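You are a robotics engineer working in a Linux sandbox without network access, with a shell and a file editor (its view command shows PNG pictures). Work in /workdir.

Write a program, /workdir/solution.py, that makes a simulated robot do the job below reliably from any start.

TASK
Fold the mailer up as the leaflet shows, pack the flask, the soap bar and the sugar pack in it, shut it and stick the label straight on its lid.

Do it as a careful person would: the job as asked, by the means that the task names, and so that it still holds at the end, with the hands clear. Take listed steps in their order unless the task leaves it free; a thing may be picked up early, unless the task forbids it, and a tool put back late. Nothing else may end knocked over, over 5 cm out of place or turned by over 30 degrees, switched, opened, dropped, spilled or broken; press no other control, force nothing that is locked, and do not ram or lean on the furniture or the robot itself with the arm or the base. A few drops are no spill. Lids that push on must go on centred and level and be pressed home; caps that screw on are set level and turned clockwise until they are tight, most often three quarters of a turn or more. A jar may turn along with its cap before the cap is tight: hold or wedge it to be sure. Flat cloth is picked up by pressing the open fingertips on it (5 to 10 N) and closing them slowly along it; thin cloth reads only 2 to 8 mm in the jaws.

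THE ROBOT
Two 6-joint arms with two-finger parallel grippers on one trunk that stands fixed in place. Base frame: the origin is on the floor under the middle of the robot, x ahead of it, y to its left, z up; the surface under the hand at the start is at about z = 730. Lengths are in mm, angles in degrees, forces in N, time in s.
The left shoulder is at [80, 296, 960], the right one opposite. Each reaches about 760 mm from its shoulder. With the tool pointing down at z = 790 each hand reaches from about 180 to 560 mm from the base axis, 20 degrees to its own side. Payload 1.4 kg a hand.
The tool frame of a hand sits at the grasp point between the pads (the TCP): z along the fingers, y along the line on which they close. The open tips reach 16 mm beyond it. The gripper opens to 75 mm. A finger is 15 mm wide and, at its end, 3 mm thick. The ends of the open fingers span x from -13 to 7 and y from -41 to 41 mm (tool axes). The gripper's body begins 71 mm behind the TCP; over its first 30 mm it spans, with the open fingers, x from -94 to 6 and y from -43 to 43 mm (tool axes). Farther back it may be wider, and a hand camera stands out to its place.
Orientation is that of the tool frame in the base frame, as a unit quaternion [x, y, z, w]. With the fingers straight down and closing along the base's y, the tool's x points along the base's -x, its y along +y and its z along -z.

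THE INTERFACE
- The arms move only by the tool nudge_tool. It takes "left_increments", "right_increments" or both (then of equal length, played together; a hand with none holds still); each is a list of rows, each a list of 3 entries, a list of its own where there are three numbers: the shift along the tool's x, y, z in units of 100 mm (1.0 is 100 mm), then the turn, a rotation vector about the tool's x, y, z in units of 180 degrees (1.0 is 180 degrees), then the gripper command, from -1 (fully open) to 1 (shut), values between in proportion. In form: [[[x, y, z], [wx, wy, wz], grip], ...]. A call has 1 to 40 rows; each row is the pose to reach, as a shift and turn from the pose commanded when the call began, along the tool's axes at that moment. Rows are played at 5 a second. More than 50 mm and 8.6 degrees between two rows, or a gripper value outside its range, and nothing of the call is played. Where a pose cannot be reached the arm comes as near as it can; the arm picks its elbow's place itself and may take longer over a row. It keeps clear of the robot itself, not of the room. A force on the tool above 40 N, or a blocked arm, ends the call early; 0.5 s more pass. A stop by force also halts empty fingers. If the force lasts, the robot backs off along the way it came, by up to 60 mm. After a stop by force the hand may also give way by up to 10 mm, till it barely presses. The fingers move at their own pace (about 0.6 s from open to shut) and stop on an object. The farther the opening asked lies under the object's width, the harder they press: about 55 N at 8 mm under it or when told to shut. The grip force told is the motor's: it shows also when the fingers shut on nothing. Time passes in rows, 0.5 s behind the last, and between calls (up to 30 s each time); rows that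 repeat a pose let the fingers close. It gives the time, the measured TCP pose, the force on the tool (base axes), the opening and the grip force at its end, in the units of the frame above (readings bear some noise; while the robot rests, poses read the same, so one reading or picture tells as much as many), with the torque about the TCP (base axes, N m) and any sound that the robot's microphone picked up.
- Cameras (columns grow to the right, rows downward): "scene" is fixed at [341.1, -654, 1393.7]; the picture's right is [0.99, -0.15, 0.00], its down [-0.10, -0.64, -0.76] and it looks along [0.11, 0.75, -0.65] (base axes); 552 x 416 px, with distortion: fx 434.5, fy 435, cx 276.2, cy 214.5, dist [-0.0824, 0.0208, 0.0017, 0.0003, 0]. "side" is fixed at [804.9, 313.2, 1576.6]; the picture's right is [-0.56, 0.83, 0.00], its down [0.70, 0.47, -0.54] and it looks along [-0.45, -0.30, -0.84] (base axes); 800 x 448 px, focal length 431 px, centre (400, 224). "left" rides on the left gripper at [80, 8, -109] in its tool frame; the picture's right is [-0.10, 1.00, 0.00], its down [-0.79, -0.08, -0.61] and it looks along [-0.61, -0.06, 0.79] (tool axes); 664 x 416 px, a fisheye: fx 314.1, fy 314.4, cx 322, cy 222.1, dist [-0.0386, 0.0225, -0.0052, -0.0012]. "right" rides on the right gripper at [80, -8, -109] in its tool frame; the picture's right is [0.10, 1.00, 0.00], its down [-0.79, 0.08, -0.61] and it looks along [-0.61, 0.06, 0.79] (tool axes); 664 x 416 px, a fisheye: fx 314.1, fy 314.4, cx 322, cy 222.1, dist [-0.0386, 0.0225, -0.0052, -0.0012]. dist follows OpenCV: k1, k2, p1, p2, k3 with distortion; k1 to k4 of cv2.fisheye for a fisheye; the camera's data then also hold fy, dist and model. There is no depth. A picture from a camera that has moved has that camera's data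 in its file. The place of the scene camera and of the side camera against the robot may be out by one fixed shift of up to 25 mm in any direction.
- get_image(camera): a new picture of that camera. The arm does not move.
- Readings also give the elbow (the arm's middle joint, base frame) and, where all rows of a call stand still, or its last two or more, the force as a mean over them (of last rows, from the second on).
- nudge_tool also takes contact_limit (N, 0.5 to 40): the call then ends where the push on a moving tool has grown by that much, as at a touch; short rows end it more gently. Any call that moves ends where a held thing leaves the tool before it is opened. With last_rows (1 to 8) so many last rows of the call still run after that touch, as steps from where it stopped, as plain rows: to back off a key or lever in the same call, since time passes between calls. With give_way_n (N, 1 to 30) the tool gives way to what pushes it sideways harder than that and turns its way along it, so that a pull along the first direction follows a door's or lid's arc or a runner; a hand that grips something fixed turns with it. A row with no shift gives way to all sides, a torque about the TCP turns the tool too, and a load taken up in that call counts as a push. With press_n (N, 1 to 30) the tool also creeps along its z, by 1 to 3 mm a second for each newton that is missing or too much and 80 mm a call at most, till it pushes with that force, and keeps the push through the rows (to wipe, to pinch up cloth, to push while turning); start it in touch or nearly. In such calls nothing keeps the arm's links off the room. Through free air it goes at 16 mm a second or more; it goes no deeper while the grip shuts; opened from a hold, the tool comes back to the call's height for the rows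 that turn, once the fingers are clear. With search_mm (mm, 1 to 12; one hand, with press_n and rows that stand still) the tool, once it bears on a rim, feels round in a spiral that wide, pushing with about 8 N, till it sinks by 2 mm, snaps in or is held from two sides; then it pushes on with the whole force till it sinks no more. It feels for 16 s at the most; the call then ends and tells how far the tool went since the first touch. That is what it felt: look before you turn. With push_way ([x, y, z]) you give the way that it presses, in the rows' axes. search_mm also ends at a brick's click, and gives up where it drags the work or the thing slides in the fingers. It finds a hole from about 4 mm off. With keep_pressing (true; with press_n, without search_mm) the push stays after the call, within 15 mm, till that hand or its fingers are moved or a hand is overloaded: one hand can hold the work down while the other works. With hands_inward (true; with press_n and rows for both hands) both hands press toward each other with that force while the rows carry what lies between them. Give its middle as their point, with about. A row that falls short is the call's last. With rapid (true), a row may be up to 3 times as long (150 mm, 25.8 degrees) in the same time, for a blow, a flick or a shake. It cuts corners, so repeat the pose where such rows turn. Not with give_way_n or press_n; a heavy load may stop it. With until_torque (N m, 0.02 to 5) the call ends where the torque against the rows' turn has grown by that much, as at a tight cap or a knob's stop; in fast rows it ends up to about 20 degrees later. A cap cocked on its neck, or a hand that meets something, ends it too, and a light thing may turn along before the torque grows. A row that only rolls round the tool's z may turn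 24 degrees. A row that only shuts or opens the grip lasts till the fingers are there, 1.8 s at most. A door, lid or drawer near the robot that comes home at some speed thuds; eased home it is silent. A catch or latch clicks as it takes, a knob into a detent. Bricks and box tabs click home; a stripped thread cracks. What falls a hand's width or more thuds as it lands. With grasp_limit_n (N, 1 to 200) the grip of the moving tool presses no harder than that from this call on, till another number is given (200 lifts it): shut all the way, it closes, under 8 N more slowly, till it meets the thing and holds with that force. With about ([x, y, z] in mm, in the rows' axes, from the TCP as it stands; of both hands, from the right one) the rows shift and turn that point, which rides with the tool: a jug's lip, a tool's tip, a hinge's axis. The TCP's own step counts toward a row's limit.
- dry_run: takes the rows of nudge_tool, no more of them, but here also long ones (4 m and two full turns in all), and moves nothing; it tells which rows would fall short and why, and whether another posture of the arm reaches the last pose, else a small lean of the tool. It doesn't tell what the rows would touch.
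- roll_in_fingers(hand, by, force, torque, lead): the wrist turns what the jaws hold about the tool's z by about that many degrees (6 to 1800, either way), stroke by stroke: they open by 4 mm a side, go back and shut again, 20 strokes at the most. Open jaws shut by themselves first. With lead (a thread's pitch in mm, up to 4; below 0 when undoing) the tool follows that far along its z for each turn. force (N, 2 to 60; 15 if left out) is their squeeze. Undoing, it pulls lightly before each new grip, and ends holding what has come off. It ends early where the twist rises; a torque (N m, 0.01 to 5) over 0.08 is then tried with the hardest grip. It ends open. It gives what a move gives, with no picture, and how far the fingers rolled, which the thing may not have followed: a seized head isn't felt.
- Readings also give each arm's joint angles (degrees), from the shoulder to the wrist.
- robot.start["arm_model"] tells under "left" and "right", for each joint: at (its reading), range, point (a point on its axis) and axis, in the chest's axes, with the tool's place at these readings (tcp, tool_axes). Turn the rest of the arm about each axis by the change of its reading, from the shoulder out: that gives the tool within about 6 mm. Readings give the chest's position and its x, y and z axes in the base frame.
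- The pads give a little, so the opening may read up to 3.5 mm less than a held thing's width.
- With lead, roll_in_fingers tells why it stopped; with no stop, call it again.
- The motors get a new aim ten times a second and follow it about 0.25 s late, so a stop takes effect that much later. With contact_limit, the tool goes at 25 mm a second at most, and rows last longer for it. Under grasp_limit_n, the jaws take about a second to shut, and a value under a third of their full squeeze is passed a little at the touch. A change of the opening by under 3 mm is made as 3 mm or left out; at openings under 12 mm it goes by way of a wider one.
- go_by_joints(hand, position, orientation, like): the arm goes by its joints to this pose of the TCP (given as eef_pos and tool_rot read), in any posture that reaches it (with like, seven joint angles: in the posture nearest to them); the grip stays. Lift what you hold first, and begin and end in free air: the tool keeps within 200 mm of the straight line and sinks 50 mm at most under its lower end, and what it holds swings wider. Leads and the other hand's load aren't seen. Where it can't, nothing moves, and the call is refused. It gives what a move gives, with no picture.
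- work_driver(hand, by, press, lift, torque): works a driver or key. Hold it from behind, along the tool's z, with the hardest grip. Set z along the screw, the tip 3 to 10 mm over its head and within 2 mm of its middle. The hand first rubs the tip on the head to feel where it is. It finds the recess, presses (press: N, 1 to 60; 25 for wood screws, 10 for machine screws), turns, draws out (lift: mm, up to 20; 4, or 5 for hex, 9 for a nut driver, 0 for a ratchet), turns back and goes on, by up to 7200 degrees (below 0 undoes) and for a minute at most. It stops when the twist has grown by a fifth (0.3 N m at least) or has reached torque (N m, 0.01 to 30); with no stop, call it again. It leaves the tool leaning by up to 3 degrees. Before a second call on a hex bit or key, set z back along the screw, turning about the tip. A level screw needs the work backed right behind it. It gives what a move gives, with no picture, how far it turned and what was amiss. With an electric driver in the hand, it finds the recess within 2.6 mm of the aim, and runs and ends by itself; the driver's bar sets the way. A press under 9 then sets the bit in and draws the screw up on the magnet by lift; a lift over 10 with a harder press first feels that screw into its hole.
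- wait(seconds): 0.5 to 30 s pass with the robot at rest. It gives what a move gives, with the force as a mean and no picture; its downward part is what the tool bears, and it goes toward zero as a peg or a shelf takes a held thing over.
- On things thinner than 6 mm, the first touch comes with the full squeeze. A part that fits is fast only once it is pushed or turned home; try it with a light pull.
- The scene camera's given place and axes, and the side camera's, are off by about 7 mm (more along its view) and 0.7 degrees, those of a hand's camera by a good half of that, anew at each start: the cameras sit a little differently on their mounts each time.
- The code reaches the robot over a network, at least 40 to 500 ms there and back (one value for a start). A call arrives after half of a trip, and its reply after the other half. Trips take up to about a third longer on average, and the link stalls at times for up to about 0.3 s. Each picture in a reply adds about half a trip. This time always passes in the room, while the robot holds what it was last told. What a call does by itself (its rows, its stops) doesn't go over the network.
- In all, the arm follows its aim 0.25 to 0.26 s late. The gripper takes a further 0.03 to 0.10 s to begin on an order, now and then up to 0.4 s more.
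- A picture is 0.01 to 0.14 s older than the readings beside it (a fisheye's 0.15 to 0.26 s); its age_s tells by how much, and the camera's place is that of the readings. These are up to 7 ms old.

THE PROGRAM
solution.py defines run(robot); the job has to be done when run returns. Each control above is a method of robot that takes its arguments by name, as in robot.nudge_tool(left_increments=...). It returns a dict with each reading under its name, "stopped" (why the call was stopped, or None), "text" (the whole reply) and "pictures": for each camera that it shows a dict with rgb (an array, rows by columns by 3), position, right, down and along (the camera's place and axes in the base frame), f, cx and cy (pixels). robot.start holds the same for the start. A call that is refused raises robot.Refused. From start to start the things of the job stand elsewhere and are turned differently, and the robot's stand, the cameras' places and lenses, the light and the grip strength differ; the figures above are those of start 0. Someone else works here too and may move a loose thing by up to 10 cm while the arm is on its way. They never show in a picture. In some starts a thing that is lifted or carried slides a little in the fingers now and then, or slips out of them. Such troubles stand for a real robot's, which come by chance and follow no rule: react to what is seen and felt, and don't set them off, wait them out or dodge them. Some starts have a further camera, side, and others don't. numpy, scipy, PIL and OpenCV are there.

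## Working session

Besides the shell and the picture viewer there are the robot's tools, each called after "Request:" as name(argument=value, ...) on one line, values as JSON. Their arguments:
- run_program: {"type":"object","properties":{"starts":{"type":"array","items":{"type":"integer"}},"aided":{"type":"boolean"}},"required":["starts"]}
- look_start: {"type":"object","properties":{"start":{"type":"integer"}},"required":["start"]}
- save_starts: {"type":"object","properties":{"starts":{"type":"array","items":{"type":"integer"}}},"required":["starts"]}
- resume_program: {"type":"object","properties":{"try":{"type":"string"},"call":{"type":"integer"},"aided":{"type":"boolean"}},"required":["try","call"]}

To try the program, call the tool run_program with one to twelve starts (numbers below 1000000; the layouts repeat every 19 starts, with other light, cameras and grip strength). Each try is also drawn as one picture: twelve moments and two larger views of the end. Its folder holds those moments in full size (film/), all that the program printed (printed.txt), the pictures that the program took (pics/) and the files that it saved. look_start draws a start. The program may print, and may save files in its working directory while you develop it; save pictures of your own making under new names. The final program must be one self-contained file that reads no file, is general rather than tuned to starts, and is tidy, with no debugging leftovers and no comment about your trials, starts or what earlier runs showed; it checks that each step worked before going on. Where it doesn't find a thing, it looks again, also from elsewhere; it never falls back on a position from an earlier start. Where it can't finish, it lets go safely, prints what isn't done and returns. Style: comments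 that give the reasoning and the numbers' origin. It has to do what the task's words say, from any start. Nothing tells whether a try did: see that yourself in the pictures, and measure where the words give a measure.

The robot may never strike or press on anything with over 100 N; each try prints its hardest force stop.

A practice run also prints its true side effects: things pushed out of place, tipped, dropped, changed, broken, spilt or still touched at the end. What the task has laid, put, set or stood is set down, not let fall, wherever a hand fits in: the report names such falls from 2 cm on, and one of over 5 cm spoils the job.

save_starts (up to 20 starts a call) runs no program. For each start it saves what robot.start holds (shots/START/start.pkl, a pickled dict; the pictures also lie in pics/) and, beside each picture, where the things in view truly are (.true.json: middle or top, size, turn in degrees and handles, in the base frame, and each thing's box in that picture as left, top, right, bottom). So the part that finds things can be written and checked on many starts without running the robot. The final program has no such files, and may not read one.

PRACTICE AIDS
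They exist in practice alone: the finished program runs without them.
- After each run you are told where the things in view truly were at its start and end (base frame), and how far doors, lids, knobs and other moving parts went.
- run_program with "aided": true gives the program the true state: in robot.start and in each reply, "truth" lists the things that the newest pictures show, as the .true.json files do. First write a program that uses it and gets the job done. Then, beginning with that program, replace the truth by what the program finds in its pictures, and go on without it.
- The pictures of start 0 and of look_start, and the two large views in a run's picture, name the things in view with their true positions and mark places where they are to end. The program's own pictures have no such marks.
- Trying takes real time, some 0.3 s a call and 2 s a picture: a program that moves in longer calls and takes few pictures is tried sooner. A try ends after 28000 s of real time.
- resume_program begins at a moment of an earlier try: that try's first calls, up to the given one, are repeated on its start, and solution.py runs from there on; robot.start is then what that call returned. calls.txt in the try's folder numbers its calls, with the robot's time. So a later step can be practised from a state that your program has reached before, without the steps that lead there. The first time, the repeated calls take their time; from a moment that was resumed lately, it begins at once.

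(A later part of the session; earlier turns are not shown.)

Request:
run_program(starts=[0,2,3,4,5,8,9,11,12,13,15,18], aided=true)

```text
start 0: the program ran to its end; ended at 1601 s after 578 calls; force stops 0; side effects: none; picture: runs/081_start0/film.png
truly, at the start (base frame, mm): mailer middle [371.0, 35.0, 731.0], turned -127.0 degrees; flask middle [413.0, 320.0, 740.0], turned -149.0 degrees; mailer inside top [374.0, 33.0, 733.0], turned -127.0 degrees; soap bar middle [638.0, 232.0, 740.0], turned -177.0 degrees; sugar pack middle [545.0, 276.0, 740.0], turned 113.0 degrees; label middle [491.0, -295.0, 805.0], turned -98.0 degrees; mailer right outer wall middle [290.0, -72.0, 731.0], turned to -0.0 degrees (shut 90.0, open 0.0); mailer right wall top middle [268.0, -100.0, 731.0], turned to 0.0 degrees (shut 90.0, open 0.0); mailer right front ear middle [224.0, -12.0, 731.0], turned to -0.0 degrees (shut 90.0, open 0.0); mailer right inner wall middle [248.0, -128.0, 731.0], turned to 0.0 degrees (shut 90.0, open 0.0); mailer left front ear middle [376.0, 190.0, 731.0], turned to -0.0 degrees (shut 90.0, open 0.0); mailer right back ear middle [366.0, -119.0, 731.0], turned to 0.0 degrees (shut 90.0, open 0.0); mailer front wall middle [299.0, 90.0, 731.0], turned to 0.0 degrees (shut 90.0, open 0.0); mailer left outer wall middle [453.0, 143.0, 731.0], turned to -0.0 degrees (shut 90.0, open 0.0); mailer left wall top middle [474.0, 171.0, 731.0], turned to 0.0 degrees (shut 90.0, open 0.0); mailer back wall middle [443.0, -20.0, 731.0], turned to -0.0 degrees (shut 90.0, open 0.0)
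truly, at the end (base frame, mm): mailer middle [452.0, -32.0, 731.0], turned -104.0 degrees; flask middle [420.0, 349.0, 740.0], turned -149.0 degrees; mailer inside top [456.0, -33.0, 733.0], turned -104.0 degrees; soap bar middle [638.0, 232.0, 740.0], turned -177.0 degrees; sugar pack middle [560.0, 298.0, 740.0], turned 114.0 degrees; label middle [491.0, -295.0, 805.0], turned -98.0 degrees; mailer tuck flap middle [520.0, -49.0, 937.0], turned to -0.0 degrees (shut 90.0, open 0.0); mailer lid middle [516.0, -47.0, 852.0], turned to -0.2 degrees (shut 90.0, open 0.0); mailer front wall middle [394.0, -17.0, 763.0], turned to 88.4 degrees (shut 90.0, open 0.0); mailer right wall top middle [428.0, -129.0, 795.0], turned to 80.3 degrees (shut 90.0, open 0.0); mailer right lid wing middle [488.0, -159.0, 852.0], turned to -0.3 degrees (shut 90.0, open 0.0); mailer right front ear middle [395.0, -121.0, 762.0], turned to 89.5 degrees (shut 90.0, open 0.0); mailer left inner wall middle [479.0, 77.0, 795.0], turned to 64.6 degrees (shut 90.0, open 0.0); mailer right inner wall middle [429.0, -125.0, 765.0], turned to 99.0 degrees (shut 90.0, open 0.0); mailer left lid wing middle [544.0, 64.0, 852.0], turned to -1.3 degrees (shut 90.0, open 0.0); mailer right outer wall middle [427.0, -132.0, 763.0], turned to 89.6 degrees (shut 90.0, open 0.0)
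truly, parts that move: mailer right outer wall turns from 90 (shut) to 0 (open) degrees: -0 at the start, -0 to 90.4 on the way, 89.6 at the end; mailer right wall top turns from 90 (shut) to 0 (open) degrees: 0 at the start, -2.5 to 108.7 on the way, 80.3 at the end; mailer right front ear turns from 90 (shut) to 0 (open) degrees: -0 at the start, -0.1 to 172 on the way, 89.5 at the end; mailer right inner wall turns from 90 (shut) to 0 (open) degrees: 0 at the start, -0.8 to 134.2 on the way, 99 at the end; mailer left front ear turns from 90 (shut) to 0 (open) degrees: -0 at the start, -0 to 172 on the way, 89.5 at the end; mailer right back ear turns from 90 (shut) to 0 (open) degrees: 0 at the start, 0 to 172 on the way, 89.5 at the end; mailer front wall turns from 90 (shut) to 0 (open) degrees: 0 at the start, 0 to 133.8 on the way, 88.4 at the end; mailer left outer wall turns from 90 (shut) to 0 (open) degrees: -0 at the start, -0 to 90.3 on the way, 51.2 at the end

start 2: the program ran to its end; ended at 1441 s after 470 calls; force stops 0; side effects: none; picture: runs/081_start2/film.png
truly, at the start (base frame, mm): mailer middle [356.0, 137.0, 731.0], turned -130.0 degrees; flask middle [368.0, 407.0, 740.0], turned 121.0 degrees; mailer inside top [359.0, 135.0, 733.0], turned -130.0 degrees; soap bar middle [594.0, 221.0, 740.0], turned -85.0 degrees; sugar pack middle [521.0, 373.0, 740.0], turned 175.0 degrees; label middle [368.0, -313.0, 805.0], turned -117.0 degrees; mailer right wall top middle [247.0, 6.0, 731.0], turned to 0.0 degrees (shut 90.0, open 0.0); mailer right outer wall middle [270.0, 33.0, 731.0], turned to -0.0 degrees (shut 90.0, open 0.0); mailer right inner wall middle [226.0, -20.0, 731.0], turned to 0.0 degrees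 (shut 90.0, open 0.0); mailer right back ear middle [344.0, -17.0, 731.0], turned to 0.0 degrees (shut 90.0, open 0.0); mailer left front ear middle [368.0, 291.0, 731.0], turned to -0.0 degrees (shut 90.0, open 0.0); mailer right front ear middle [207.0, 97.0, 731.0], turned to -0.0 degrees (shut 90.0, open 0.0); mailer front wall middle [287.0, 195.0, 731.0], turned to 0.0 degrees (shut 90.0, open 0.0); mailer right lid wing middle [421.0, -67.0, 731.0], turned to 0.0 degrees (shut 90.0, open 0.0); mailer left outer wall middle [442.0, 241.0, 731.0], turned to -0.0 degrees (shut 90.0, open 0.0); mailer back wall middle [426.0, 79.0, 731.0], turned to -0.0 degrees (shut 90.0, open 0.0)
truly, at the end (base frame, mm): mailer middle [375.0, 54.0, 732.0], turned -99.0 degrees; flask middle [368.0, 407.0, 740.0], turned 121.0 degrees; mailer inside top [379.0, 53.0, 733.0], turned -99.0 degrees; soap bar middle [586.0, 268.0, 740.0], turned -84.0 degrees; sugar pack middle [542.0, 365.0, 740.0], turned 161.0 degrees; label middle [368.0, -313.0, 805.0], turned -117.0 degrees; mailer left lid wing middle [571.0, 139.0, 732.0], turned to 0.7 degrees (shut 90.0, open 0.0); mailer left inner wall middle [399.0, 203.0, 801.0], turned to 21.3 degrees (shut 90.0, open 0.0); mailer left back ear middle [478.0, 135.0, 758.0], turned to 97.7 degrees (shut 90.0, open 0.0); mailer left wall top middle [400.0, 210.0, 768.0], turned to 51.5 degrees (shut 90.0, open 0.0); mailer left outer wall middle [395.0, 183.0, 748.0], turned to 31.1 degrees (shut 90.0, open 0.0); label feeder middle [422.0, -340.0, 767.0], turned -117.0 degrees; mailer left front ear middle [350.0, 155.0, 766.0], turned to 99.1 degrees (shut 90.0, open 0.0); mailer lid middle [552.0, 25.0, 732.0], turned to 0.0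 degrees (shut 90.0, open 0.0); mailer back wall middle [464.0, 39.0, 732.0], turned to -0.0 degrees (shut 90.0, open 0.0); mailer tuck flap middle [636.0, 12.0, 732.0], turned to -0.0 degrees (shut 90.0, open 0.0)
truly, parts that move: mailer right wall top turns from 90 (shut) to 0 (open) degrees: 0 at the start, -2.4 to 93.6 on the way, 49.8 at the end; mailer right outer wall turns from 90 (shut) to 0 (open) degrees: -0 at the start, -0 to 84.5 on the way, 31.5 at the end; mailer right inner wall turns from 90 (shut) to 0 (open) degrees: 0 at the start, 0 to 112.5 on the way, 19.6 at the end; mailer right back ear turns from 90 (shut) to 0 (open) degrees: 0 at the start, 0 to 172 on the way, 103.1 at the end; mailer left front ear turns from 90 (shut) to 0 (open) degrees: -0 at the start, -0 to 172 on the way, 99.1 at the end; mailer right front ear turns from 90 (shut) to 0 (open) degrees: -0 at the start, -0 to 172 on the way, 98.7 at the end; mailer front wall turns from 90 (shut) to 0 (open) degrees: 0 at the start, 0 to 133.8 on the way, 77.9 at the end; mailer right lid wing turns from 90 (shut) to 0 (open) degrees: 0 at the start, 0 to 0.1 on the way, 0.1 at the end

start 3: the program ran to its end; ended at 1629 s after 598 calls; force stops 0; side effects: none; picture: runs/081_start3/film.png
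truly, at the start (base frame, mm): mailer middle [279.0, 22.0, 731.0], turned -87.0 degrees; flask middle [273.0, 367.0, 740.0], turned 125.0 degrees; mailer inside top [283.0, 22.0, 733.0], turned -87.0 degrees; soap bar middle [460.0, 218.0, 740.0], turned -92.0 degrees; sugar pack middle [591.0, 226.0, 740.0], turned -151.0 degrees; label middle [549.0, -324.0, 805.0], turned -121.0 degrees; mailer right outer wall middle [287.0, -113.0, 731.0], turned to 0.0 degrees (shut 90.0, open 0.0); mailer right back ear middle [376.0, -99.0, 731.0], turned to 0.0 degrees (shut 90.0, open 0.0); mailer right wall top middle [289.0, -148.0, 731.0], turned to -0.0 degrees (shut 90.0, open 0.0); mailer right inner wall middle [291.0, -182.0, 732.0], turned to 0.0 degrees (shut 90.0, open 0.0); mailer left back ear middle [361.0, 153.0, 731.0], turned to 0.0 degrees (shut 90.0, open 0.0); mailer left wall top middle [269.0, 192.0, 731.0], turned to -0.0 degrees (shut 90.0, open 0.0); mailer left inner wall middle [267.0, 226.0, 732.0], turned to 0.0 degrees (shut 90.0, open 0.0); mailer left outer wall middle [271.0, 157.0, 731.0], turned to 0.0 degrees (shut 90.0, open 0.0); mailer right front ear middle [198.0, -109.0, 731.0], turned to -0.0 degrees (shut 90.0, open 0.0); mailer back wall middle [370.0, 27.0, 731.0], turned to -0.0 degrees (shut 90.0, open 0.0)
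truly, at the end (base frame, mm): mailer middle [399.0, -51.0, 731.0], turned -95.0 degrees; flask middle [273.0, 367.0, 740.0], turned 125.0 degrees; mailer inside top [403.0, -52.0, 733.0], turned -95.0 degrees; soap bar middle [486.0, 261.0, 740.0], turned -92.0 degrees; sugar pack middle [591.0, 226.0, 740.0], turned -151.0 degrees; label middle [549.0, -324.0, 805.0], turned -121.0 degrees; mailer right wall top middle [389.0, -151.0, 795.0], turned to 90.0 degrees (shut 90.0, open 0.0); mailer right lid wing middle [455.0, -172.0, 852.0], turned to 0.3 degrees (shut 90.0, open 0.0); mailer right inner wall middle [390.0, -147.0, 764.0], turned to 89.4 degrees (shut 90.0, open 0.0); mailer right outer wall middle [389.0, -154.0, 763.0], turned to 89.5 degrees (shut 90.0, open 0.0); mailer right back ear middle [424.0, -154.0, 763.0], turned to 89.5 degrees (shut 90.0, open 0.0); mailer lid middle [466.0, -58.0, 852.0], turned to -0.2 degrees (shut 90.0, open 0.0); mailer tuck flap middle [472.0, -58.0, 937.0], turned to 0.0 degrees (shut 90.0, open 0.0); mailer front wall middle [339.0, -46.0, 763.0], turned to 87.7 degrees (shut 90.0, open 0.0); mailer back wall middle [460.0, -57.0, 763.0], turned to 86.0 degrees (shut 90.0, open 0.0); mailer left inner wall middle [409.0, 59.0, 793.0], turned to 69.3 degrees (shut 90.0, open 0.0)
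truly, parts that move: mailer right outer wall turns from 90 (shut) to 0 (open) degrees: 0 at the start, 0 to 90.4 on the way, 89.5 at the end; mailer right back ear turns from 90 (shut) to 0 (open) degrees: 0 at the start, 0 to 172 on the way, 89.5 at the end; mailer right wall top turns from 90 (shut) to 0 (open) degrees: -0 at the start, -2.4 to 108 on the way, 90 at the end; mailer right inner wall turns from 90 (shut) to 0 (open) degrees: 0 at the start, 0 to 119.8 on the way, 89.4 at the end; mailer left back ear turns from 90 (shut) to 0 (open) degrees: 0 at the start, 0 to 163.6 on the way, 95.6 at the end; mailer left wall top turns from 90 (shut) to 0 (open) degrees: -0 at the start, -2.7 to 93.7 on the way, 48.2 at the end; mailer left inner wall turns from 90 (shut) to 0 (open) degrees: 0 at the start, 0 to 120.6 on the way, 69.3 at the end; mailer left outer wall turns from 90 (shut) to 0 (open) degrees: 0 at the start, 0 to 90.4 on the way, 51.7 at the end

start 4: the program ran to its end; ended at 1636 s after 589 calls; force stops 0; side effects: none; picture: runs/081_start4/film.png
truly, at the start (base frame, mm): mailer middle [370.0, -72.0, 731.0], turned -112.0 degrees; flask middle [427.0, 319.0, 740.0], turned -148.0 degrees; mailer inside top [373.0, -74.0, 733.0], turned -112.0 degrees; soap bar middle [370.0, 218.0, 740.0], turned -178.0 degrees; sugar pack middle [587.0, 138.0, 740.0], turned 60.0 degrees; label middle [586.0, -353.0, 805.0], turned -101.0 degrees; mailer left inner wall middle [445.0, 118.0, 731.0], turned to 0.0 degrees (shut 90.0, open 0.0); mailer left wall top middle [432.0, 86.0, 731.0], turned to 0.0 degrees (shut 90.0, open 0.0); mailer left front ear middle [333.0, 78.0, 731.0], turned to -0.0 degrees (shut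 90.0, open 0.0); mailer left outer wall middle [420.0, 53.0, 731.0], turned to -0.0 degrees (shut 90.0, open 0.0); mailer left back ear middle [499.0, 12.0, 731.0], turned to 0.0 degrees (shut 90.0, open 0.0); mailer right inner wall middle [294.0, -262.0, 731.0], turned to 0.0 degrees (shut 90.0, open 0.0); mailer front wall middle [286.0, -39.0, 731.0], turned to 0.0 degrees (shut 90.0, open 0.0); mailer right wall top middle [307.0, -230.0, 731.0], turned to 0.0 degrees (shut 90.0, open 0.0); mailer right outer wall middle [320.0, -198.0, 731.0], turned to -0.0 degrees (shut 90.0, open 0.0); mailer right back ear middle [406.0, -222.0, 731.0], turned to 0.0 degrees (shut 90.0, open 0.0)
truly, at the end (base frame, mm): mailer middle [356.0, -144.0, 776.0], turned -97.0 degrees; flask middle [427.0, 319.0, 740.0], turned -148.0 degrees; mailer inside top [360.0, -145.0, 774.0], turned -97.0 degrees; soap bar middle [321.0, 262.0, 740.0], turned -146.0 degrees; sugar pack middle [587.0, 138.0, 740.0], turned 60.0 degrees; label middle [586.0, -353.0, 805.0], turned -101.0 degrees; mailer left inner wall middle [420.0, -39.0, 820.0], turned to 63.0 degrees (shut 90.0, open 0.0); mailer left front ear middle [369.0, -45.0, 829.0], turned to 89.5 degrees (shut 90.0, open 0.0); mailer left wall top middle [413.0, -9.0, 811.0], turned to 44.0 degrees (shut 90.0, open 0.0); mailer left outer wall middle [390.0, -25.0, 792.0], turned to 51.9 degrees (shut 90.0, open 0.0); mailer left back ear middle [437.0, -54.0, 758.0], turned to 89.6 degrees (shut 90.0, open 0.0); mailer front wall middle [336.0, -142.0, 846.0], turned to 77.6 degrees (shut 90.0, open 0.0); mailer back wall middle [426.0, -153.0, 731.0], turned to 48.9 degrees (shut 90.0, open 0.0); mailer left lid wing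 middle [529.0, -50.0, 732.0], turned to 0.7 degrees (shut 90.0, open 0.0); mailer right wall top middle [378.0, -290.0, 811.0], turned to 45.0 degrees (shut 90.0, open 0.0); mailer right front ear middle [344.0, -244.0, 829.0], turned to 89.0 degrees (shut 90.0, open 0.0)
truly, parts that move: mailer left inner wall turns from 90 (shut) to 0 (open) degrees: 0 at the start, 0 to 131.5 on the way, 63 at the end; mailer left wall top turns from 90 (shut) to 0 (open) degrees: 0 at the start, -2.4 to 92.2 on the way, 44 at the end; mailer left front ear turns from 90 (shut) to 0 (open) degrees: -0 at the start, -0 to 172 on the way, 89.5 at the end; mailer left outer wall turns from 90 (shut) to 0 (open) degrees: -0 at the start, -0.5 to 91 on the way, 51.9 at the end; mailer left back ear turns from 90 (shut) to 0 (open) degrees: 0 at the start, 0 to 172 on the way, 89.6 at the end; mailer right inner wall turns from 90 (shut) to 0 (open) degrees: 0 at the start, 0 to 136 on the way, 54.5 at the end; mailer front wall turns from 90 (shut) to 0 (open) degrees: 0 at the start, 0 to 133.6 on the way, 77.6 at the end; mailer right wall top turns from 90 (shut) to 0 (open) degrees: 0 at the start, -2.4 to 93.2 on the way, 45 at the end

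start 5: the program ran to its end; ended at 1885 s after 711 calls; force stops 1, the hardest at 40 N; side effects: po soap is still touched; picture: runs/081_start5/film.png
truly, at the start (base frame, mm): mailer middle [300.0, -69.0, 731.0], turned -109.0 degrees; flask middle [366.0, 363.0, 740.0], turned 14.0 degrees; mailer inside top [304.0, -70.0, 733.0], turned -109.0 degrees; soap bar middle [527.0, 206.0, 740.0], turned -82.0 degrees; sugar pack middle [340.0, 210.0, 740.0], turned 99.0 degrees; label middle [388.0, -403.0, 805.0], turned -102.0 degrees; mailer left inner wall middle [367.0, 124.0, 731.0], turned to 0.0 degrees (shut 90.0, open 0.0); mailer back wall middle [385.0, -99.0, 731.0], turned to -0.0 degrees (shut 90.0, open 0.0); mailer right outer wall middle [256.0, -196.0, 731.0], turned to -0.0 degrees (shut 90.0, open 0.0); mailer left wall top middle [356.0, 92.0, 731.0], turned to 0.0 degrees (shut 90.0, open 0.0); mailer right back ear middle [343.0, -217.0, 731.0], turned to 0.0 degrees (shut 90.0, open 0.0); mailer front wall middle [215.0, -39.0, 731.0], turned to 0.0 degrees (shut 90.0, open 0.0); mailer left outer wall middle [344.0, 59.0, 731.0], turned to -0.0 degrees (shut 90.0, open 0.0); mailer right wall top middle [244.0, -229.0, 731.0], turned to 0.0 degrees (shut 90.0, open 0.0); mailer left front ear middle [257.0, 80.0, 731.0], turned to -0.0 degrees (shut 90.0, open 0.0); mailer right front ear middle [174.0, -159.0, 731.0], turned to -0.0 degrees (shut 90.0, open 0.0)
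truly, at the end (base frame, mm): mailer middle [343.0, -51.0, 732.0], turned -83.0 degrees; flask middle [366.0, 363.0, 740.0], turned 14.0 degrees; mailer inside top [347.0, -51.0, 733.0], turned -83.0 degrees; soap bar middle [553.0, 221.0, 740.0], turned -81.0 degrees; sugar pack middle [431.0, 254.0, 740.0], turned 99.0 degrees; label middle [388.0, -403.0, 805.0], turned -102.0 degrees; mailer left lid wing middle [508.0, 85.0, 732.0], turned to 0.2 degrees (shut 90.0, open 0.0); mailer left back ear middle [420.0, 56.0, 758.0], turned to 95.7 degrees (shut 90.0, open 0.0); label feeder middle [447.0, -415.0, 767.0], turned -102.0 degrees; mailer left inner wall middle [321.0, 130.0, 761.0], turned to 70.6 degrees (shut 90.0, open 0.0); mailer tuck flap middle [606.0, -19.0, 732.0], turned to 0.0 degrees (shut 90.0, open 0.0); mailer right inner wall middle [366.0, -236.0, 760.0], turned to 64.8 degrees (shut 90.0, open 0.0); mailer left wall top middle [322.0, 117.0, 732.0], turned to 0.4 degrees (shut 90.0, open 0.0); mailer lid middle [521.0, -29.0, 732.0], turned to 0.0 degrees (shut 90.0, open 0.0); mailer left outer wall middle [327.0, 83.0, 732.0], turned to 0.0 degrees (shut 90.0, open 0.0); mailer right wall top middle [364.0, -220.0, 732.0], turned to 0.5 degrees (shut 90.0, open 0.0)
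truly, parts that move: mailer left inner wall turns from 90 (shut) to 0 (open) degrees: 0 at the start, 0 to 121.5 on the way, 70.6 at the end; mailer back wall turns from 90 (shut) to 0 (open) degrees: -0 at the start, -0.2 to 0.3 on the way, -0 at the end; mailer right outer wall turns from 90 (shut) to 0 (open) degrees: -0 at the start, -0 to 0.1 on the way, 0 at the end; mailer left wall top turns from 90 (shut) to 0 (open) degrees: 0 at the start, -0.2 to 9.2 on the way, 0.4 at the end; mailer right back ear turns from 90 (shut) to 0 (open) degrees: 0 at the start, 0 to 172 on the way, 102.8 at the end; mailer front wall turns from 90 (shut) to 0 (open) degrees: 0 at the start, 0 to 1.9 on the way, 0.5 at the end; mailer left outer wall turns from 90 (shut) to 0 (open) degrees: -0 at the start, -0 to 0.2 on the way, 0 at the end; mailer right wall top turns from 90 (shut) to 0 (open) degrees: 0 at the start, -1.1 to 10.3 on the way, 0.5 at the end

start 8: the program ran to its end; ended at 1783 s after 574 calls; force stops 0; side effects: none; picture: runs/081_start8/film.png
truly, at the start (base frame, mm): mailer middle [236.0, -50.0, 731.0], turned -100.0 degrees; flask middle [293.0, 355.0, 740.0], turned 125.0 degrees; mailer inside top [240.0, -51.0, 733.0], turned -100.0 degrees; soap bar middle [430.0, 192.0, 740.0], turned -173.0 degrees; sugar pack middle [452.0, 344.0, 740.0], turned 125.0 degrees; label middle [375.0, -287.0, 805.0], turned -125.0 degrees; mailer back wall middle [326.0, -66.0, 731.0], turned to -0.0 degrees (shut 90.0, open 0.0); mailer lid middle [413.0, -82.0, 731.0], turned to -0.0 degrees (shut 90.0, open 0.0); mailer right back ear middle [302.0, -190.0, 731.0], turned to 0.0 degrees (shut 90.0, open 0.0); mailer left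 inner wall middle [272.0, 151.0, 731.0], turned to 0.0 degrees (shut 90.0, open 0.0); mailer right lid wing middle [393.0, -196.0, 731.0], turned to 0.0 degrees (shut 90.0, open 0.0); mailer right outer wall middle [212.0, -183.0, 731.0], turned to -0.0 degrees (shut 90.0, open 0.0); mailer left wall top middle [266.0, 117.0, 731.0], turned to 0.0 degrees (shut 90.0, open 0.0); mailer left back ear middle [346.0, 58.0, 731.0], turned to 0.0 degrees (shut 90.0, open 0.0); mailer left lid wing middle [434.0, 31.0, 731.0], turned to 0.0 degrees (shut 90.0, open 0.0); mailer right wall top middle [206.0, -218.0, 731.0], turned to 0.0 degrees (shut 90.0, open 0.0)
truly, at the end (base frame, mm): mailer middle [332.0, 35.0, 732.0], turned -89.0 degrees; flask middle [293.0, 355.0, 740.0], turned 125.0 degrees; mailer inside top [336.0, 35.0, 733.0], turned -89.0 degrees; soap bar middle [588.0, 355.0, 740.0], turned 163.0 degrees; sugar pack middle [452.0, 344.0, 740.0], turned 125.0 degrees; label middle [375.0, -287.0, 805.0], turned -125.0 degrees; mailer left inner wall middle [331.0, 186.0, 802.0], turned to 16.8 degrees (shut 90.0, open 0.0); mailer left wall top middle [331.0, 193.0, 768.0], turned to 54.7 degrees (shut 90.0, open 0.0); mailer left lid wing middle [511.0, 152.0, 732.0], turned to 0.3 degrees (shut 90.0, open 0.0); mailer left back ear middle [421.0, 134.0, 758.0], turned to 93.9 degrees (shut 90.0, open 0.0); mailer left outer wall middle [331.0, 166.0, 748.0], turned to 31.6 degrees (shut 90.0, open 0.0); label feeder middle [425.0, -321.0, 767.0], turned -125.0 degrees; mailer left front ear middle [293.0, 131.0, 766.0], turned to 98.6 degrees (shut 90.0, open 0.0); mailer lid middle [512.0, 37.0, 732.0], turned to 0.0 degrees (shut 90.0, open 0.0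); mailer back wall middle [423.0, 36.0, 732.0], turned to -0.0 degrees (shut 90.0, open 0.0); mailer right inner wall middle [334.0, -116.0, 801.0], turned to 20.3 degrees (shut 90.0, open 0.0)
truly, parts that move: mailer back wall turns from 90 (shut) to 0 (open) degrees: -0 at the start, -0 to 0.3 on the way, -0 at the end; mailer lid turns from 90 (shut) to 0 (open) degrees: -0 at the start, -0.1 to -0 on the way, 0 at the end; mailer right back ear turns from 90 (shut) to 0 (open) degrees: 0 at the start, 0 to 162.3 on the way, 96.9 at the end; mailer left inner wall turns from 90 (shut) to 0 (open) degrees: 0 at the start, 0 to 112.3 on the way, 16.8 at the end; mailer right lid wing turns from 90 (shut) to 0 (open) degrees: 0 at the start, 0 to 0.1 on the way, 0.1 at the end; mailer right outer wall turns from 90 (shut) to 0 (open) degrees: -0 at the start, -0 to 82.3 on the way, 31.3 at the end; mailer left wall top turns from 90 (shut) to 0 (open) degrees: 0 at the start, -2.5 to 107 on the way, 54.7 at the end; mailer left back ear turns from 90 (shut) to 0 (open) degrees: 0 at the start, 0 to 163.3 on the way, 93.9 at the end

start 9: the program ran to its end; ended at 832 s after 283 calls; force stops 0; side effects: none; picture: runs/081_start9/film.png
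truly, at the start (base frame, mm): mailer middle [243.0, 152.0, 731.0], turned -82.0 degrees; flask middle [220.0, 512.0, 740.0], turned 95.0 degrees; mailer inside top [247.0, 153.0, 733.0], turned -82.0 degrees; soap bar middle [499.0, 383.0, 740.0], turned 90.0 degrees; sugar pack middle [399.0, 474.0, 740.0], turned -50.0 degrees; label middle [378.0, -180.0, 805.0], turned -91.0 degrees; mailer right outer wall middle [261.0, 18.0, 731.0], turned to -0.0 degrees (shut 90.0, open 0.0); mailer right wall top middle [266.0, -16.0, 731.0], turned to 0.0 degrees (shut 90.0, open 0.0); mailer right inner wall middle [270.0, -50.0, 731.0], turned to 0.0 degrees (shut 90.0, open 0.0); mailer right back ear middle [348.0, 39.0, 731.0], turned to 0.0 degrees (shut 90.0, open 0.0); mailer right front ear middle [172.0, 16.0, 731.0], turned to -0.0 degrees (shut 90.0, open 0.0); mailer back wall middle [333.0, 164.0, 731.0], turned to -0.0 degrees (shut 90.0, open 0.0); mailer right lid wing middle [437.0, 61.0, 731.0], turned to 0.0 degrees (shut 90.0, open 0.0); mailer front wall middle [154.0, 140.0, 731.0], turned to 0.0 degrees (shut 90.0, open 0.0); mailer left inner wall middle [217.0, 355.0, 731.0], turned to 0.0 degrees (shut 90.0, open 0.0); mailer left wall top middle [221.0, 321.0, 731.0], turned to 0.0 degrees (shut 90.0, open 0.0)
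truly, at the end (base frame, mm): mailer middle [316.0, 100.0, 732.0], turned -105.0 degrees; flask middle [220.0, 512.0, 740.0], turned 95.0 degrees; mailer inside top [320.0, 99.0, 733.0], turned -105.0 degrees; soap bar middle [499.0, 383.0, 740.0], turned 90.0 degrees; sugar pack middle [399.0, 474.0, 740.0], turned -50.0 degrees; label middle [378.0, -180.0, 805.0], turned -91.0 degrees; mailer left inner wall middle [360.0, 269.0, 763.0], turned to 85.6 degrees (shut 90.0, open 0.0); mailer left wall top middle [359.0, 264.0, 732.0], turned to 1.4 degrees (shut 90.0, open 0.0); mailer left outer wall middle [350.0, 230.0, 732.0], turned to -0.0 degrees (shut 90.0, open 0.0); mailer left back ear middle [426.0, 169.0, 757.0], turned to 100.5 degrees (shut 90.0, open 0.0); mailer left lid wing middle [519.0, 166.0, 732.0], turned to 0.1 degrees (shut 90.0, open 0.0); mailer left front ear middle [262.0, 245.0, 732.0], turned to 0.0 degrees (shut 90.0, open 0.0); label feeder middle [438.0, -180.0, 767.0], turned -91.0 degrees; leaflet middle [725.0, 187.0, 863.0], turned -88.0 degrees; mailer back wall middle [404.0, 77.0, 732.0], turned to -0.0 degrees (shut 90.0, open 0.0); mailer lid middle [489.0, 54.0, 732.0], turned to 0.0 degrees (shut 90.0, open 0.0)
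truly, parts that move: mailer right outer wall turns from 90 (shut) to 0 (open) degrees: -0 at the start, -0 to 0.1 on the way, 0 at the end; mailer right wall top turns from 90 (shut) to 0 (open) degrees: 0 at the start, 0 to 0 on the way, -0 at the end; mailer right inner wall turns from 90 (shut) to 0 (open) degrees: 0 at the start, 0 to 0 on the way, 0 at the end; mailer right back ear turns from 90 (shut) to 0 (open) degrees: 0 at the start, 0 to 170.5 on the way, 99.3 at the end; mailer right front ear turns from 90 (shut) to 0 (open) degrees: -0 at the start, -0 to 0.1 on the way, 0.1 at the end; mailer back wall turns from 90 (shut) to 0 (open) degrees: -0 at the start, -0 to -0 on the way, -0 at the end; mailer right lid wing turns from 90 (shut) to 0 (open) degrees: 0 at the start, 0 to 0.1 on the way, 0.1 at the end; mailer front wall turns from 90 (shut) to 0 (open) degrees: 0 at the start, 0 to 0 on the way, 0 at the end

start 11: the program ran to its end; ended at 1711 s after 554 calls; force stops 0; side effects: none; picture: runs/081_start11/film.png
truly, at the start (base frame, mm): mailer middle [330.0, -24.0, 732.0], turned -73.0 degrees; flask middle [256.0, 361.0, 740.0], turned -165.0 degrees; mailer inside top [334.0, -23.0, 733.0], turned -73.0 degrees; soap bar middle [439.0, 330.0, 740.0], turned -91.0 degrees; sugar pack middle [508.0, 229.0, 740.0], turned 16.0 degrees; label middle [283.0, -303.0, 805.0], turned -111.0 degrees; mailer front wall middle [244.0, -50.0, 732.0], turned to 0.0 degrees (shut 90.0, open 0.0); mailer right front ear middle [282.0, -171.0, 732.0], turned to 0.0 degrees (shut 90.0, open 0.0); mailer left inner wall middle [271.0, 171.0, 732.0], turned to 0.0 degrees (shut 90.0, open 0.0); mailer left wall top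 middle [281.0, 138.0, 732.0], turned to 0.0 degrees (shut 90.0, open 0.0); mailer left front ear middle [208.0, 71.0, 732.0], turned to 0.0 degrees (shut 90.0, open 0.0); mailer right outer wall middle [369.0, -153.0, 732.0], turned to 0.0 degrees (shut 90.0, open 0.0); mailer left outer wall middle [291.0, 105.0, 732.0], turned to 0.0 degrees (shut 90.0, open 0.0); mailer back wall middle [417.0, 2.0, 732.0], turned to -0.0 degrees (shut 90.0, open 0.0); mailer left back ear middle [379.0, 122.0, 732.0], turned to 0.0 degrees (shut 90.0, open 0.0); mailer right wall top middle [380.0, -187.0, 732.0], turned to -0.0 degrees (shut 90.0, open 0.0)
truly, at the end (base frame, mm): mailer middle [340.0, 21.0, 732.0], turned -82.0 degrees; flask middle [256.0, 361.0, 740.0], turned -165.0 degrees; mailer inside top [344.0, 22.0, 733.0], turned -82.0 degrees; soap bar middle [513.0, 355.0, 740.0], turned -91.0 degrees; sugar pack middle [531.0, 259.0, 740.0], turned -17.0 degrees; label middle [283.0, -303.0, 805.0], turned -111.0 degrees; mailer left lid wing middle [504.0, 159.0, 732.0], turned to 0.4 degrees (shut 90.0, open 0.0); mailer left back ear middle [416.0, 129.0, 758.0], turned to 96.7 degrees (shut 90.0, open 0.0); mailer left inner wall middle [318.0, 189.0, 793.0], turned to 56.7 degrees (shut 90.0, open 0.0); label feeder middle [339.0, -325.0, 767.0], turned -111.0 degrees; mailer left wall top middle [319.0, 183.0, 761.0], turned to 1.2 degrees (shut 90.0, open 0.0); mailer left outer wall middle [323.0, 152.0, 745.0], turned to 26.1 degrees (shut 90.0, open 0.0); mailer lid middle [518.0, 45.0, 732.0], turned to 0.0 degrees (shut 90.0, open 0.0); mailer tuck flap middle [603.0, 56.0, 732.0], turned to -0.0 degrees (shut 90.0, open 0.0); mailer left front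 ear middle [288.0, 111.0, 767.0], turned to 98.6 degrees (shut 90.0, open 0.0); mailer back wall middle [430.0, 33.0, 732.0], turned to 0.0 degrees (shut 90.0, open 0.0)
truly, parts that move: mailer front wall turns from 90 (shut) to 0 (open) degrees: 0 at the start, 0 to 129.5 on the way, 77.1 at the end; mailer right front ear turns from 90 (shut) to 0 (open) degrees: 0 at the start, 0 to 172 on the way, 98.8 at the end; mailer left inner wall turns from 90 (shut) to 0 (open) degrees: 0 at the start, -0.1 to 120.8 on the way, 56.7 at the end; mailer left wall top turns from 90 (shut) to 0 (open) degrees: 0 at the start, -2.5 to 10.3 on the way, 1.2 at the end; mailer left front ear turns from 90 (shut) to 0 (open) degrees: 0 at the start, 0 to 172 on the way, 98.6 at the end; mailer right outer wall turns from 90 (shut) to 0 (open) degrees: 0 at the start, -0.3 to 82.1 on the way, 21.1 at the end; mailer left outer wall turns from 90 (shut) to 0 (open) degrees: 0 at the start, 0 to 83.5 on the way, 26.1 at the end; mailer back wall turns from 90 (shut) to 0 (open) degrees: -0 at the start, -0 to 0.3 on the way, 0 at the end

start 12: the program ran to its end; ended at 1914 s after 587 calls; force stops 0; side effects: none; picture: runs/081_start12/film.png
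truly, at the start (base frame, mm): mailer middle [333.0, 29.0, 731.0], turned -96.0 degrees; flask middle [311.0, 352.0, 740.0], turned 73.0 degrees; mailer inside top [337.0, 28.0, 733.0], turned -96.0 degrees; soap bar middle [614.0, 364.0, 740.0], turned 105.0 degrees; sugar pack middle [465.0, 290.0, 740.0], turned -25.0 degrees; label middle [519.0, -341.0, 805.0], turned -88.0 degrees; mailer left inner wall middle [355.0, 231.0, 731.0], turned to 0.0 degrees (shut 90.0, open 0.0); mailer right front ear middle [231.0, -87.0, 731.0], turned to -0.0 degrees (shut 90.0, open 0.0); mailer right outer wall middle [318.0, -106.0, 731.0], turned to -0.0 degrees (shut 90.0, open 0.0); mailer front wall middle [243.0, 38.0, 731.0], turned to 0.0 degrees (shut 90.0, open 0.0); mailer left wall top middle [351.0, 197.0, 731.0], turned to 0.0 degrees (shut 90.0, open 0.0); mailer right wall top middle [315.0, -140.0, 731.0], turned to 0.0 degrees (shut 90.0, open 0.0); mailer right inner wall middle [311.0, -174.0, 731.0], turned to 0.0 degrees (shut 90.0, open 0.0); mailer left outer wall middle [347.0, 163.0, 731.0], turned to -0.0 degrees (shut 90.0, open 0.0); mailer right back ear middle [408.0, -106.0, 731.0], turned to 0.0 degrees (shut 90.0, open 0.0); mailer back wall middle [423.0, 19.0, 731.0], turned to -0.0 degrees (shut 90.0, open 0.0)
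truly, at the end (base frame, mm): mailer middle [434.0, -49.0, 731.0], turned -104.0 degrees; flask middle [311.0, 352.0, 740.0], turned 73.0 degrees; mailer inside top [438.0, -50.0, 733.0], turned -104.0 degrees; soap bar middle [614.0, 364.0, 740.0], turned 105.0 degrees; sugar pack middle [465.0, 290.0, 740.0], turned -25.0 degrees; label middle [519.0, -341.0, 805.0], turned -88.0 degrees; mailer right wall top middle [410.0, -147.0, 795.0], turned to 78.5 degrees (shut 90.0, open 0.0); mailer right front ear middle [375.0, -138.0, 765.0], turned to 89.7 degrees (shut 90.0, open 0.0); mailer right inner wall middle [411.0, -143.0, 765.0], turned to 100.7 degrees (shut 90.0, open 0.0); mailer right outer wall middle [409.0, -150.0, 763.0], turned to 89.6 degrees (shut 90.0, open 0.0); mailer right back ear middle [446.0, -155.0, 765.0], turned to 89.8 degrees (shut 90.0, open 0.0); mailer front wall middle [373.0, -34.0, 763.0], turned to 83.3 degrees (shut 90.0, open 0.0); mailer right lid wing middle [478.0, -179.0, 852.0], turned to 0.2 degrees (shut 90.0, open 0.0); mailer back wall middle [495.0, -64.0, 763.0], turned to 83.2 degrees (shut 90.0, open 0.0); mailer lid middle [506.0, -67.0, 851.0], turned to -0.6 degrees (shut 90.0, open 0.0); mailer left inner wall middle [457.0, 44.0, 765.0], turned to 101.1 degrees (shut 90.0, open 0.0)
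truly, parts that move: mailer left inner wall turns from 90 (shut) to 0 (open) degrees: 0 at the start, -0.1 to 120.5 on the way, 101.1 at the end; mailer right front ear turns from 90 (shut) to 0 (open) degrees: -0 at the start, -0.4 to 172 on the way, 89.7 at the end; mailer right outer wall turns from 90 (shut) to 0 (open) degrees: -0 at the start, -0.1 to 90.4 on the way, 89.6 at the end; mailer front wall turns from 90 (shut) to 0 (open) degrees: 0 at the start, 0 to 134.3 on the way, 83.3 at the end; mailer left wall top turns from 90 (shut) to 0 (open) degrees: 0 at the start, -2.7 to 104.8 on the way, 78.1 at the end; mailer right wall top turns from 90 (shut) to 0 (open) degrees: 0 at the start, -2.7 to 96.5 on the way, 78.5 at the end; mailer right inner wall turns from 90 (shut) to 0 (open) degrees: 0 at the start, 0 to 111.4 on the way, 100.7 at the end; mailer left outer wall turns from 90 (shut) to 0 (open) degrees: -0 at the start, -0 to 90.4 on the way, 89.6 at the end

start 13: the program ran to its end; ended at 1706 s after 574 calls; force stops 0; side effects: none; picture: runs/081_start13/film.png
truly, at the start (base frame, mm): mailer middle [283.0, -17.0, 731.0], turned -114.0 degrees; flask middle [287.0, 398.0, 740.0], turned -154.0 degrees; mailer inside top [287.0, -19.0, 733.0], turned -114.0 degrees; soap bar middle [598.0, 385.0, 740.0], turned 64.0 degrees; sugar pack middle [529.0, 215.0, 740.0], turned -71.0 degrees; label middle [279.0, -311.0, 805.0], turned -106.0 degrees; mailer back wall middle [366.0, -54.0, 731.0], turned to -0.0 degrees (shut 90.0, open 0.0); mailer right back ear middle [313.0, -169.0, 731.0], turned to 0.0 degrees (shut 90.0, open 0.0); mailer right outer wall middle [228.0, -141.0, 731.0], turned to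 -0.0 degrees (shut 90.0, open 0.0); mailer lid middle [447.0, -90.0, 731.0], turned to -0.0 degrees (shut 90.0, open 0.0); mailer right wall top middle [214.0, -173.0, 731.0], turned to 0.0 degrees (shut 90.0, open 0.0); mailer left inner wall middle [366.0, 169.0, 731.0], turned to 0.0 degrees (shut 90.0, open 0.0); mailer right lid wing middle [401.0, -196.0, 731.0], turned to 0.0 degrees (shut 90.0, open 0.0); mailer front wall middle [200.0, 19.0, 731.0], turned to 0.0 degrees (shut 90.0, open 0.0); mailer left back ear middle [416.0, 62.0, 731.0], turned to 0.0 degrees (shut 90.0, open 0.0); mailer left wall top middle [352.0, 138.0, 731.0], turned to 0.0 degrees (shut 90.0, open 0.0)
truly, at the end (base frame, mm): mailer middle [307.0, 68.0, 748.0], turned -84.0 degrees; flask middle [287.0, 398.0, 740.0], turned -154.0 degrees; mailer inside top [311.0, 69.0, 749.0], turned -84.0 degrees; soap bar middle [598.0, 385.0, 740.0], turned 64.0 degrees; sugar pack middle [293.0, 317.0, 740.0], turned -68.0 degrees; label middle [279.0, -311.0, 805.0], turned -106.0 degrees; mailer left inner wall middle [303.0, 240.0, 803.0], turned to 60.8 degrees (shut 90.0, open 0.0); mailer left wall top middle [295.0, 233.0, 772.0], turned to 1.0 degrees (shut 90.0, open 0.0); mailer left outer wall middle [295.0, 200.0, 760.0], turned to 21.8 degrees (shut 90.0, open 0.0); mailer left front ear middle [267.0, 160.0, 794.0], turned to 98.2 degrees (shut 90.0, open 0.0); mailer left back ear middle [382.0, 171.0, 758.0], turned to 103.7 degrees (shut 90.0, open 0.0); label feeder middle [336.0, -327.0, 767.0], turned -106.0 degrees; mailer left lid wing middle [470.0, 203.0, 732.0], turned to 0.3 degrees (shut 90.0, open 0.0); mailer front wall middle [252.0, 62.0, 796.0], turned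 to 76.6 degrees (shut 90.0, open 0.0); mailer back wall middle [394.0, 78.0, 732.0], turned to 17.5 degrees (shut 90.0, open 0.0); mailer lid middle [483.0, 88.0, 732.0], turned to -1.4 degrees (shut 90.0, open 0.0)
truly, parts that move: mailer back wall turns from 90 (shut) to 0 (open) degrees: -0 at the start, -0.1 to 51.7 on the way, 17.5 at the end; mailer right back ear turns from 90 (shut) to 0 (open) degrees: 0 at the start, 0 to 170.1 on the way, 91 at the end; mailer right outer wall turns from 90 (shut) to 0 (open) degrees: -0 at the start, -0.1 to 83.4 on the way, 29.9 at the end; mailer lid turns from 90 (shut) to 0 (open) degrees: -0 at the start, -1.4 to 0.2 on the way, -1.4 at the end; mailer right wall top turns from 90 (shut) to 0 (open) degrees: 0 at the start, -2.7 to 103 on the way, 50.5 at the end; mailer left inner wall turns from 90 (shut) to 0 (open) degrees: 0 at the start, -0.1 to 146.1 on the way, 60.8 at the end; mailer right lid wing turns from 90 (shut) to 0 (open) degrees: 0 at the start, 0 to 0.1 on the way, 0.1 at the end; mailer front wall turns from 90 (shut) to 0 (open) degrees: 0 at the start, 0 to 129.8 on the way, 76.6 at the end

start 15: the program ran to its end; ended at 253 s after 98 calls; force stops 0; side effects: none; picture: runs/081_start15/film.png
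truly, at the start (base frame, mm): mailer middle [275.0, 162.0, 731.0], turned -84.0 degrees; flask middle [353.0, 447.0, 740.0], turned 4.0 degrees; mailer inside top [279.0, 162.0, 733.0], turned -84.0 degrees; soap bar middle [491.0, 427.0, 740.0], turned 73.0 degrees; sugar pack middle [225.0, 452.0, 740.0], turned -96.0 degrees; label middle [243.0, -300.0, 805.0], turned -65.0 degrees; mailer right outer wall middle [290.0, 28.0, 731.0], turned to -0.0 degrees (shut 90.0, open 0.0); mailer left inner wall middle [252.0, 365.0, 731.0], turned to 0.0 degrees (shut 90.0, open 0.0); mailer right wall top middle [294.0, -7.0, 731.0], turned to 0.0 degrees (shut 90.0, open 0.0); mailer right front ear middle [200.0, 27.0, 731.0], turned to -0.0 degrees (shut 90.0, open 0.0); mailer left wall top middle [256.0, 331.0, 731.0], turned to 0.0 degrees (shut 90.0, open 0.0); mailer right inner wall middle [298.0, -41.0, 731.0], turned to 0.0 degrees (shut 90.0, open 0.0); mailer right back ear middle [378.0, 47.0, 731.0], turned to 0.0 degrees (shut 90.0, open 0.0); mailer left outer wall middle [260.0, 296.0, 731.0], turned to -0.0 degrees (shut 90.0, open 0.0); mailer left back ear middle [350.0, 297.0, 731.0], turned to 0.0 degrees (shut 90.0, open 0.0); mailer front wall middle [185.0, 152.0, 731.0], turned to 0.0 degrees (shut 90.0, open 0.0)
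truly, at the end (base frame, mm): mailer middle [275.0, 162.0, 731.0], turned -84.0 degrees; flask middle [353.0, 447.0, 740.0], turned 4.0 degrees; mailer inside top [279.0, 162.0, 733.0], turned -84.0 degrees; soap bar middle [491.0, 427.0, 740.0], turned 73.0 degrees; sugar pack middle [225.0, 452.0, 740.0], turned -96.0 degrees; label middle [243.0, -300.0, 805.0], turned -65.0 degrees; mailer left inner wall middle [252.0, 365.0, 731.0], turned to 0.0 degrees (shut 90.0, open 0.0); mailer left wall top middle [256.0, 331.0, 731.0], turned to 0.0 degrees (shut 90.0, open 0.0); mailer left outer wall middle [260.0, 296.0, 731.0], turned to -0.0 degrees (shut 90.0, open 0.0); mailer left back ear middle [350.0, 297.0, 731.0], turned to 0.0 degrees (shut 90.0, open 0.0); mailer left front ear middle [172.0, 278.0, 731.0], turned to -0.0 degrees (shut 90.0, open 0.0); label feeder middle [297.0, -274.0, 767.0], turned -65.0 degrees; mailer left lid wing middle [441.0, 297.0, 731.0], turned to 0.0 degrees (shut 90.0, open 0.0); mailer back wall middle [365.0, 172.0, 731.0], turned to -0.0 degrees (shut 90.0, open 0.0); mailer front wall middle [185.0, 152.0, 731.0], turned to 0.0 degrees (shut 90.0, open 0.0); mailer lid middle [453.0, 182.0, 731.0], turned to -0.0 degrees (shut 90.0, open 0.0)
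truly, parts that move: mailer right outer wall turns from 90 (shut) to 0 (open) degrees: -0 at the start, -0 to -0 on the way, -0 at the end; mailer left inner wall turns from 90 (shut) to 0 (open) degrees: 0 at the start, 0 to 0 on the way, 0 at the end; mailer right wall top turns from 90 (shut) to 0 (open) degrees: 0 at the start, 0 to 0 on the way, 0 at the end; mailer right front ear turns from 90 (shut) to 0 (open) degrees: -0 at the start, -0 to -0 on the way, -0 at the end; mailer left wall top turns from 90 (shut) to 0 (open) degrees: 0 at the start, 0 to 0 on the way, 0 at the end; mailer right inner wall turns from 90 (shut) to 0 (open) degrees: 0 at the start, 0 to 0 on the way, 0 at the end; mailer right back ear turns from 90 (shut) to 0 (open) degrees: 0 at the start, 0 to 0 on the way, 0 at the end; mailer left outer wall turns from 90 (shut) to 0 (open) degrees: -0 at the start, -0 to -0 on the way, -0 at the end

start 18: the program ran to its end; ended at 832 s after 272 calls; force stops 0; side effects: none; picture: runs/081_start18/film.png
truly, at the start (base frame, mm): mailer middle [319.0, 78.0, 731.0], turned -95.0 degrees; flask middle [308.0, 396.0, 740.0], turned -51.0 degrees; mailer inside top [323.0, 77.0, 733.0], turned -95.0 degrees; soap bar middle [447.0, 454.0, 740.0], turned -7.0 degrees; sugar pack middle [563.0, 371.0, 740.0], turned 5.0 degrees; label middle [403.0, -198.0, 805.0], turned -64.0 degrees; mailer right front ear middle [219.0, -40.0, 731.0], turned to -0.0 degrees (shut 90.0, open 0.0); mailer right outer wall middle [307.0, -57.0, 731.0], turned to -0.0 degrees (shut 90.0, open 0.0); mailer right wall top middle [304.0, -91.0, 731.0], turned to 0.0 degrees (shut 90.0, open 0.0); mailer front wall middle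 [229.0, 86.0, 731.0], turned to 0.0 degrees (shut 90.0, open 0.0); mailer right inner wall middle [301.0, -126.0, 731.0], turned to 0.0 degrees (shut 90.0, open 0.0); mailer right back ear middle [397.0, -56.0, 731.0], turned to 0.0 degrees (shut 90.0, open 0.0); mailer back wall middle [409.0, 70.0, 731.0], turned to -0.0 degrees (shut 90.0, open 0.0); mailer left inner wall middle [336.0, 281.0, 731.0], turned to 0.0 degrees (shut 90.0, open 0.0); mailer left wall top middle [334.0, 247.0, 731.0], turned to 0.0 degrees (shut 90.0, open 0.0); mailer left front ear middle [241.0, 211.0, 731.0], turned to -0.0 degrees (shut 90.0, open 0.0)
truly, at the end (base frame, mm): mailer middle [288.0, 111.0, 732.0], turned -114.0 degrees; flask middle [481.0, 335.0, 740.0], turned -51.0 degrees; mailer inside top [291.0, 109.0, 733.0], turned -114.0 degrees; soap bar middle [447.0, 454.0, 740.0], turned -7.0 degrees; sugar pack middle [563.0, 371.0, 740.0], turned 5.0 degrees; label middle [403.0, -198.0, 805.0], turned -64.0 degrees; mailer left inner wall middle [361.0, 279.0, 761.0], turned to 70.4 degrees (shut 90.0, open 0.0); mailer left wall top middle [356.0, 266.0, 732.0], turned to 0.5 degrees (shut 90.0, open 0.0); mailer left back ear middle [408.0, 162.0, 757.0], turned to 100.0 degrees (shut 90.0, open 0.0); mailer left lid wing middle [499.0, 144.0, 732.0], turned to 0.1 degrees (shut 90.0, open 0.0); mailer left outer wall middle [342.0, 235.0, 732.0], turned to -0.0 degrees (shut 90.0, open 0.0); mailer left front ear middle [257.0, 262.0, 732.0], turned to 0.0 degrees (shut 90.0, open 0.0); mailer back wall middle [371.0, 74.0, 732.0], turned to -0.0 degrees (shut 90.0, open 0.0); mailer lid middle [452.0, 39.0, 732.0], turned to 0.0 degrees (shut 90.0, open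 0.0); label feeder middle [456.0, -171.0, 767.0], turned -64.0 degrees; mailer tuck flap middle [530.0, 4.0, 731.0], turned to 0.0 degrees (shut 90.0, open 0.0)
truly, parts that move: mailer right front ear turns from 90 (shut) to 0 (open) degrees: -0 at the start, -0 to -0 on the way, 0 at the end; mailer right outer wall turns from 90 (shut) to 0 (open) degrees: -0 at the start, -0 to 0.1 on the way, 0 at the end; mailer right wall top turns from 90 (shut) to 0 (open) degrees: 0 at the start, 0 to 0 on the way, 0 at the end; mailer front wall turns from 90 (shut) to 0 (open) degrees: 0 at the start, 0 to 0 on the way, 0 at the end; mailer right inner wall turns from 90 (shut) to 0 (open) degrees: 0 at the start, 0 to 0 on the way, -0 at the end; mailer right back ear turns from 90 (shut) to 0 (open) degrees: 0 at the start, 0 to 171 on the way, 102.6 at the end; mailer back wall turns from 90 (shut) to 0 (open) degrees: -0 at the start, -0 to 0.3 on the way, -0 at the end; mailer left inner wall turns from 90 (shut) to 0 (open) degrees: 0 at the start, 0 to 120.1 on the way, 70.4 at the end
```

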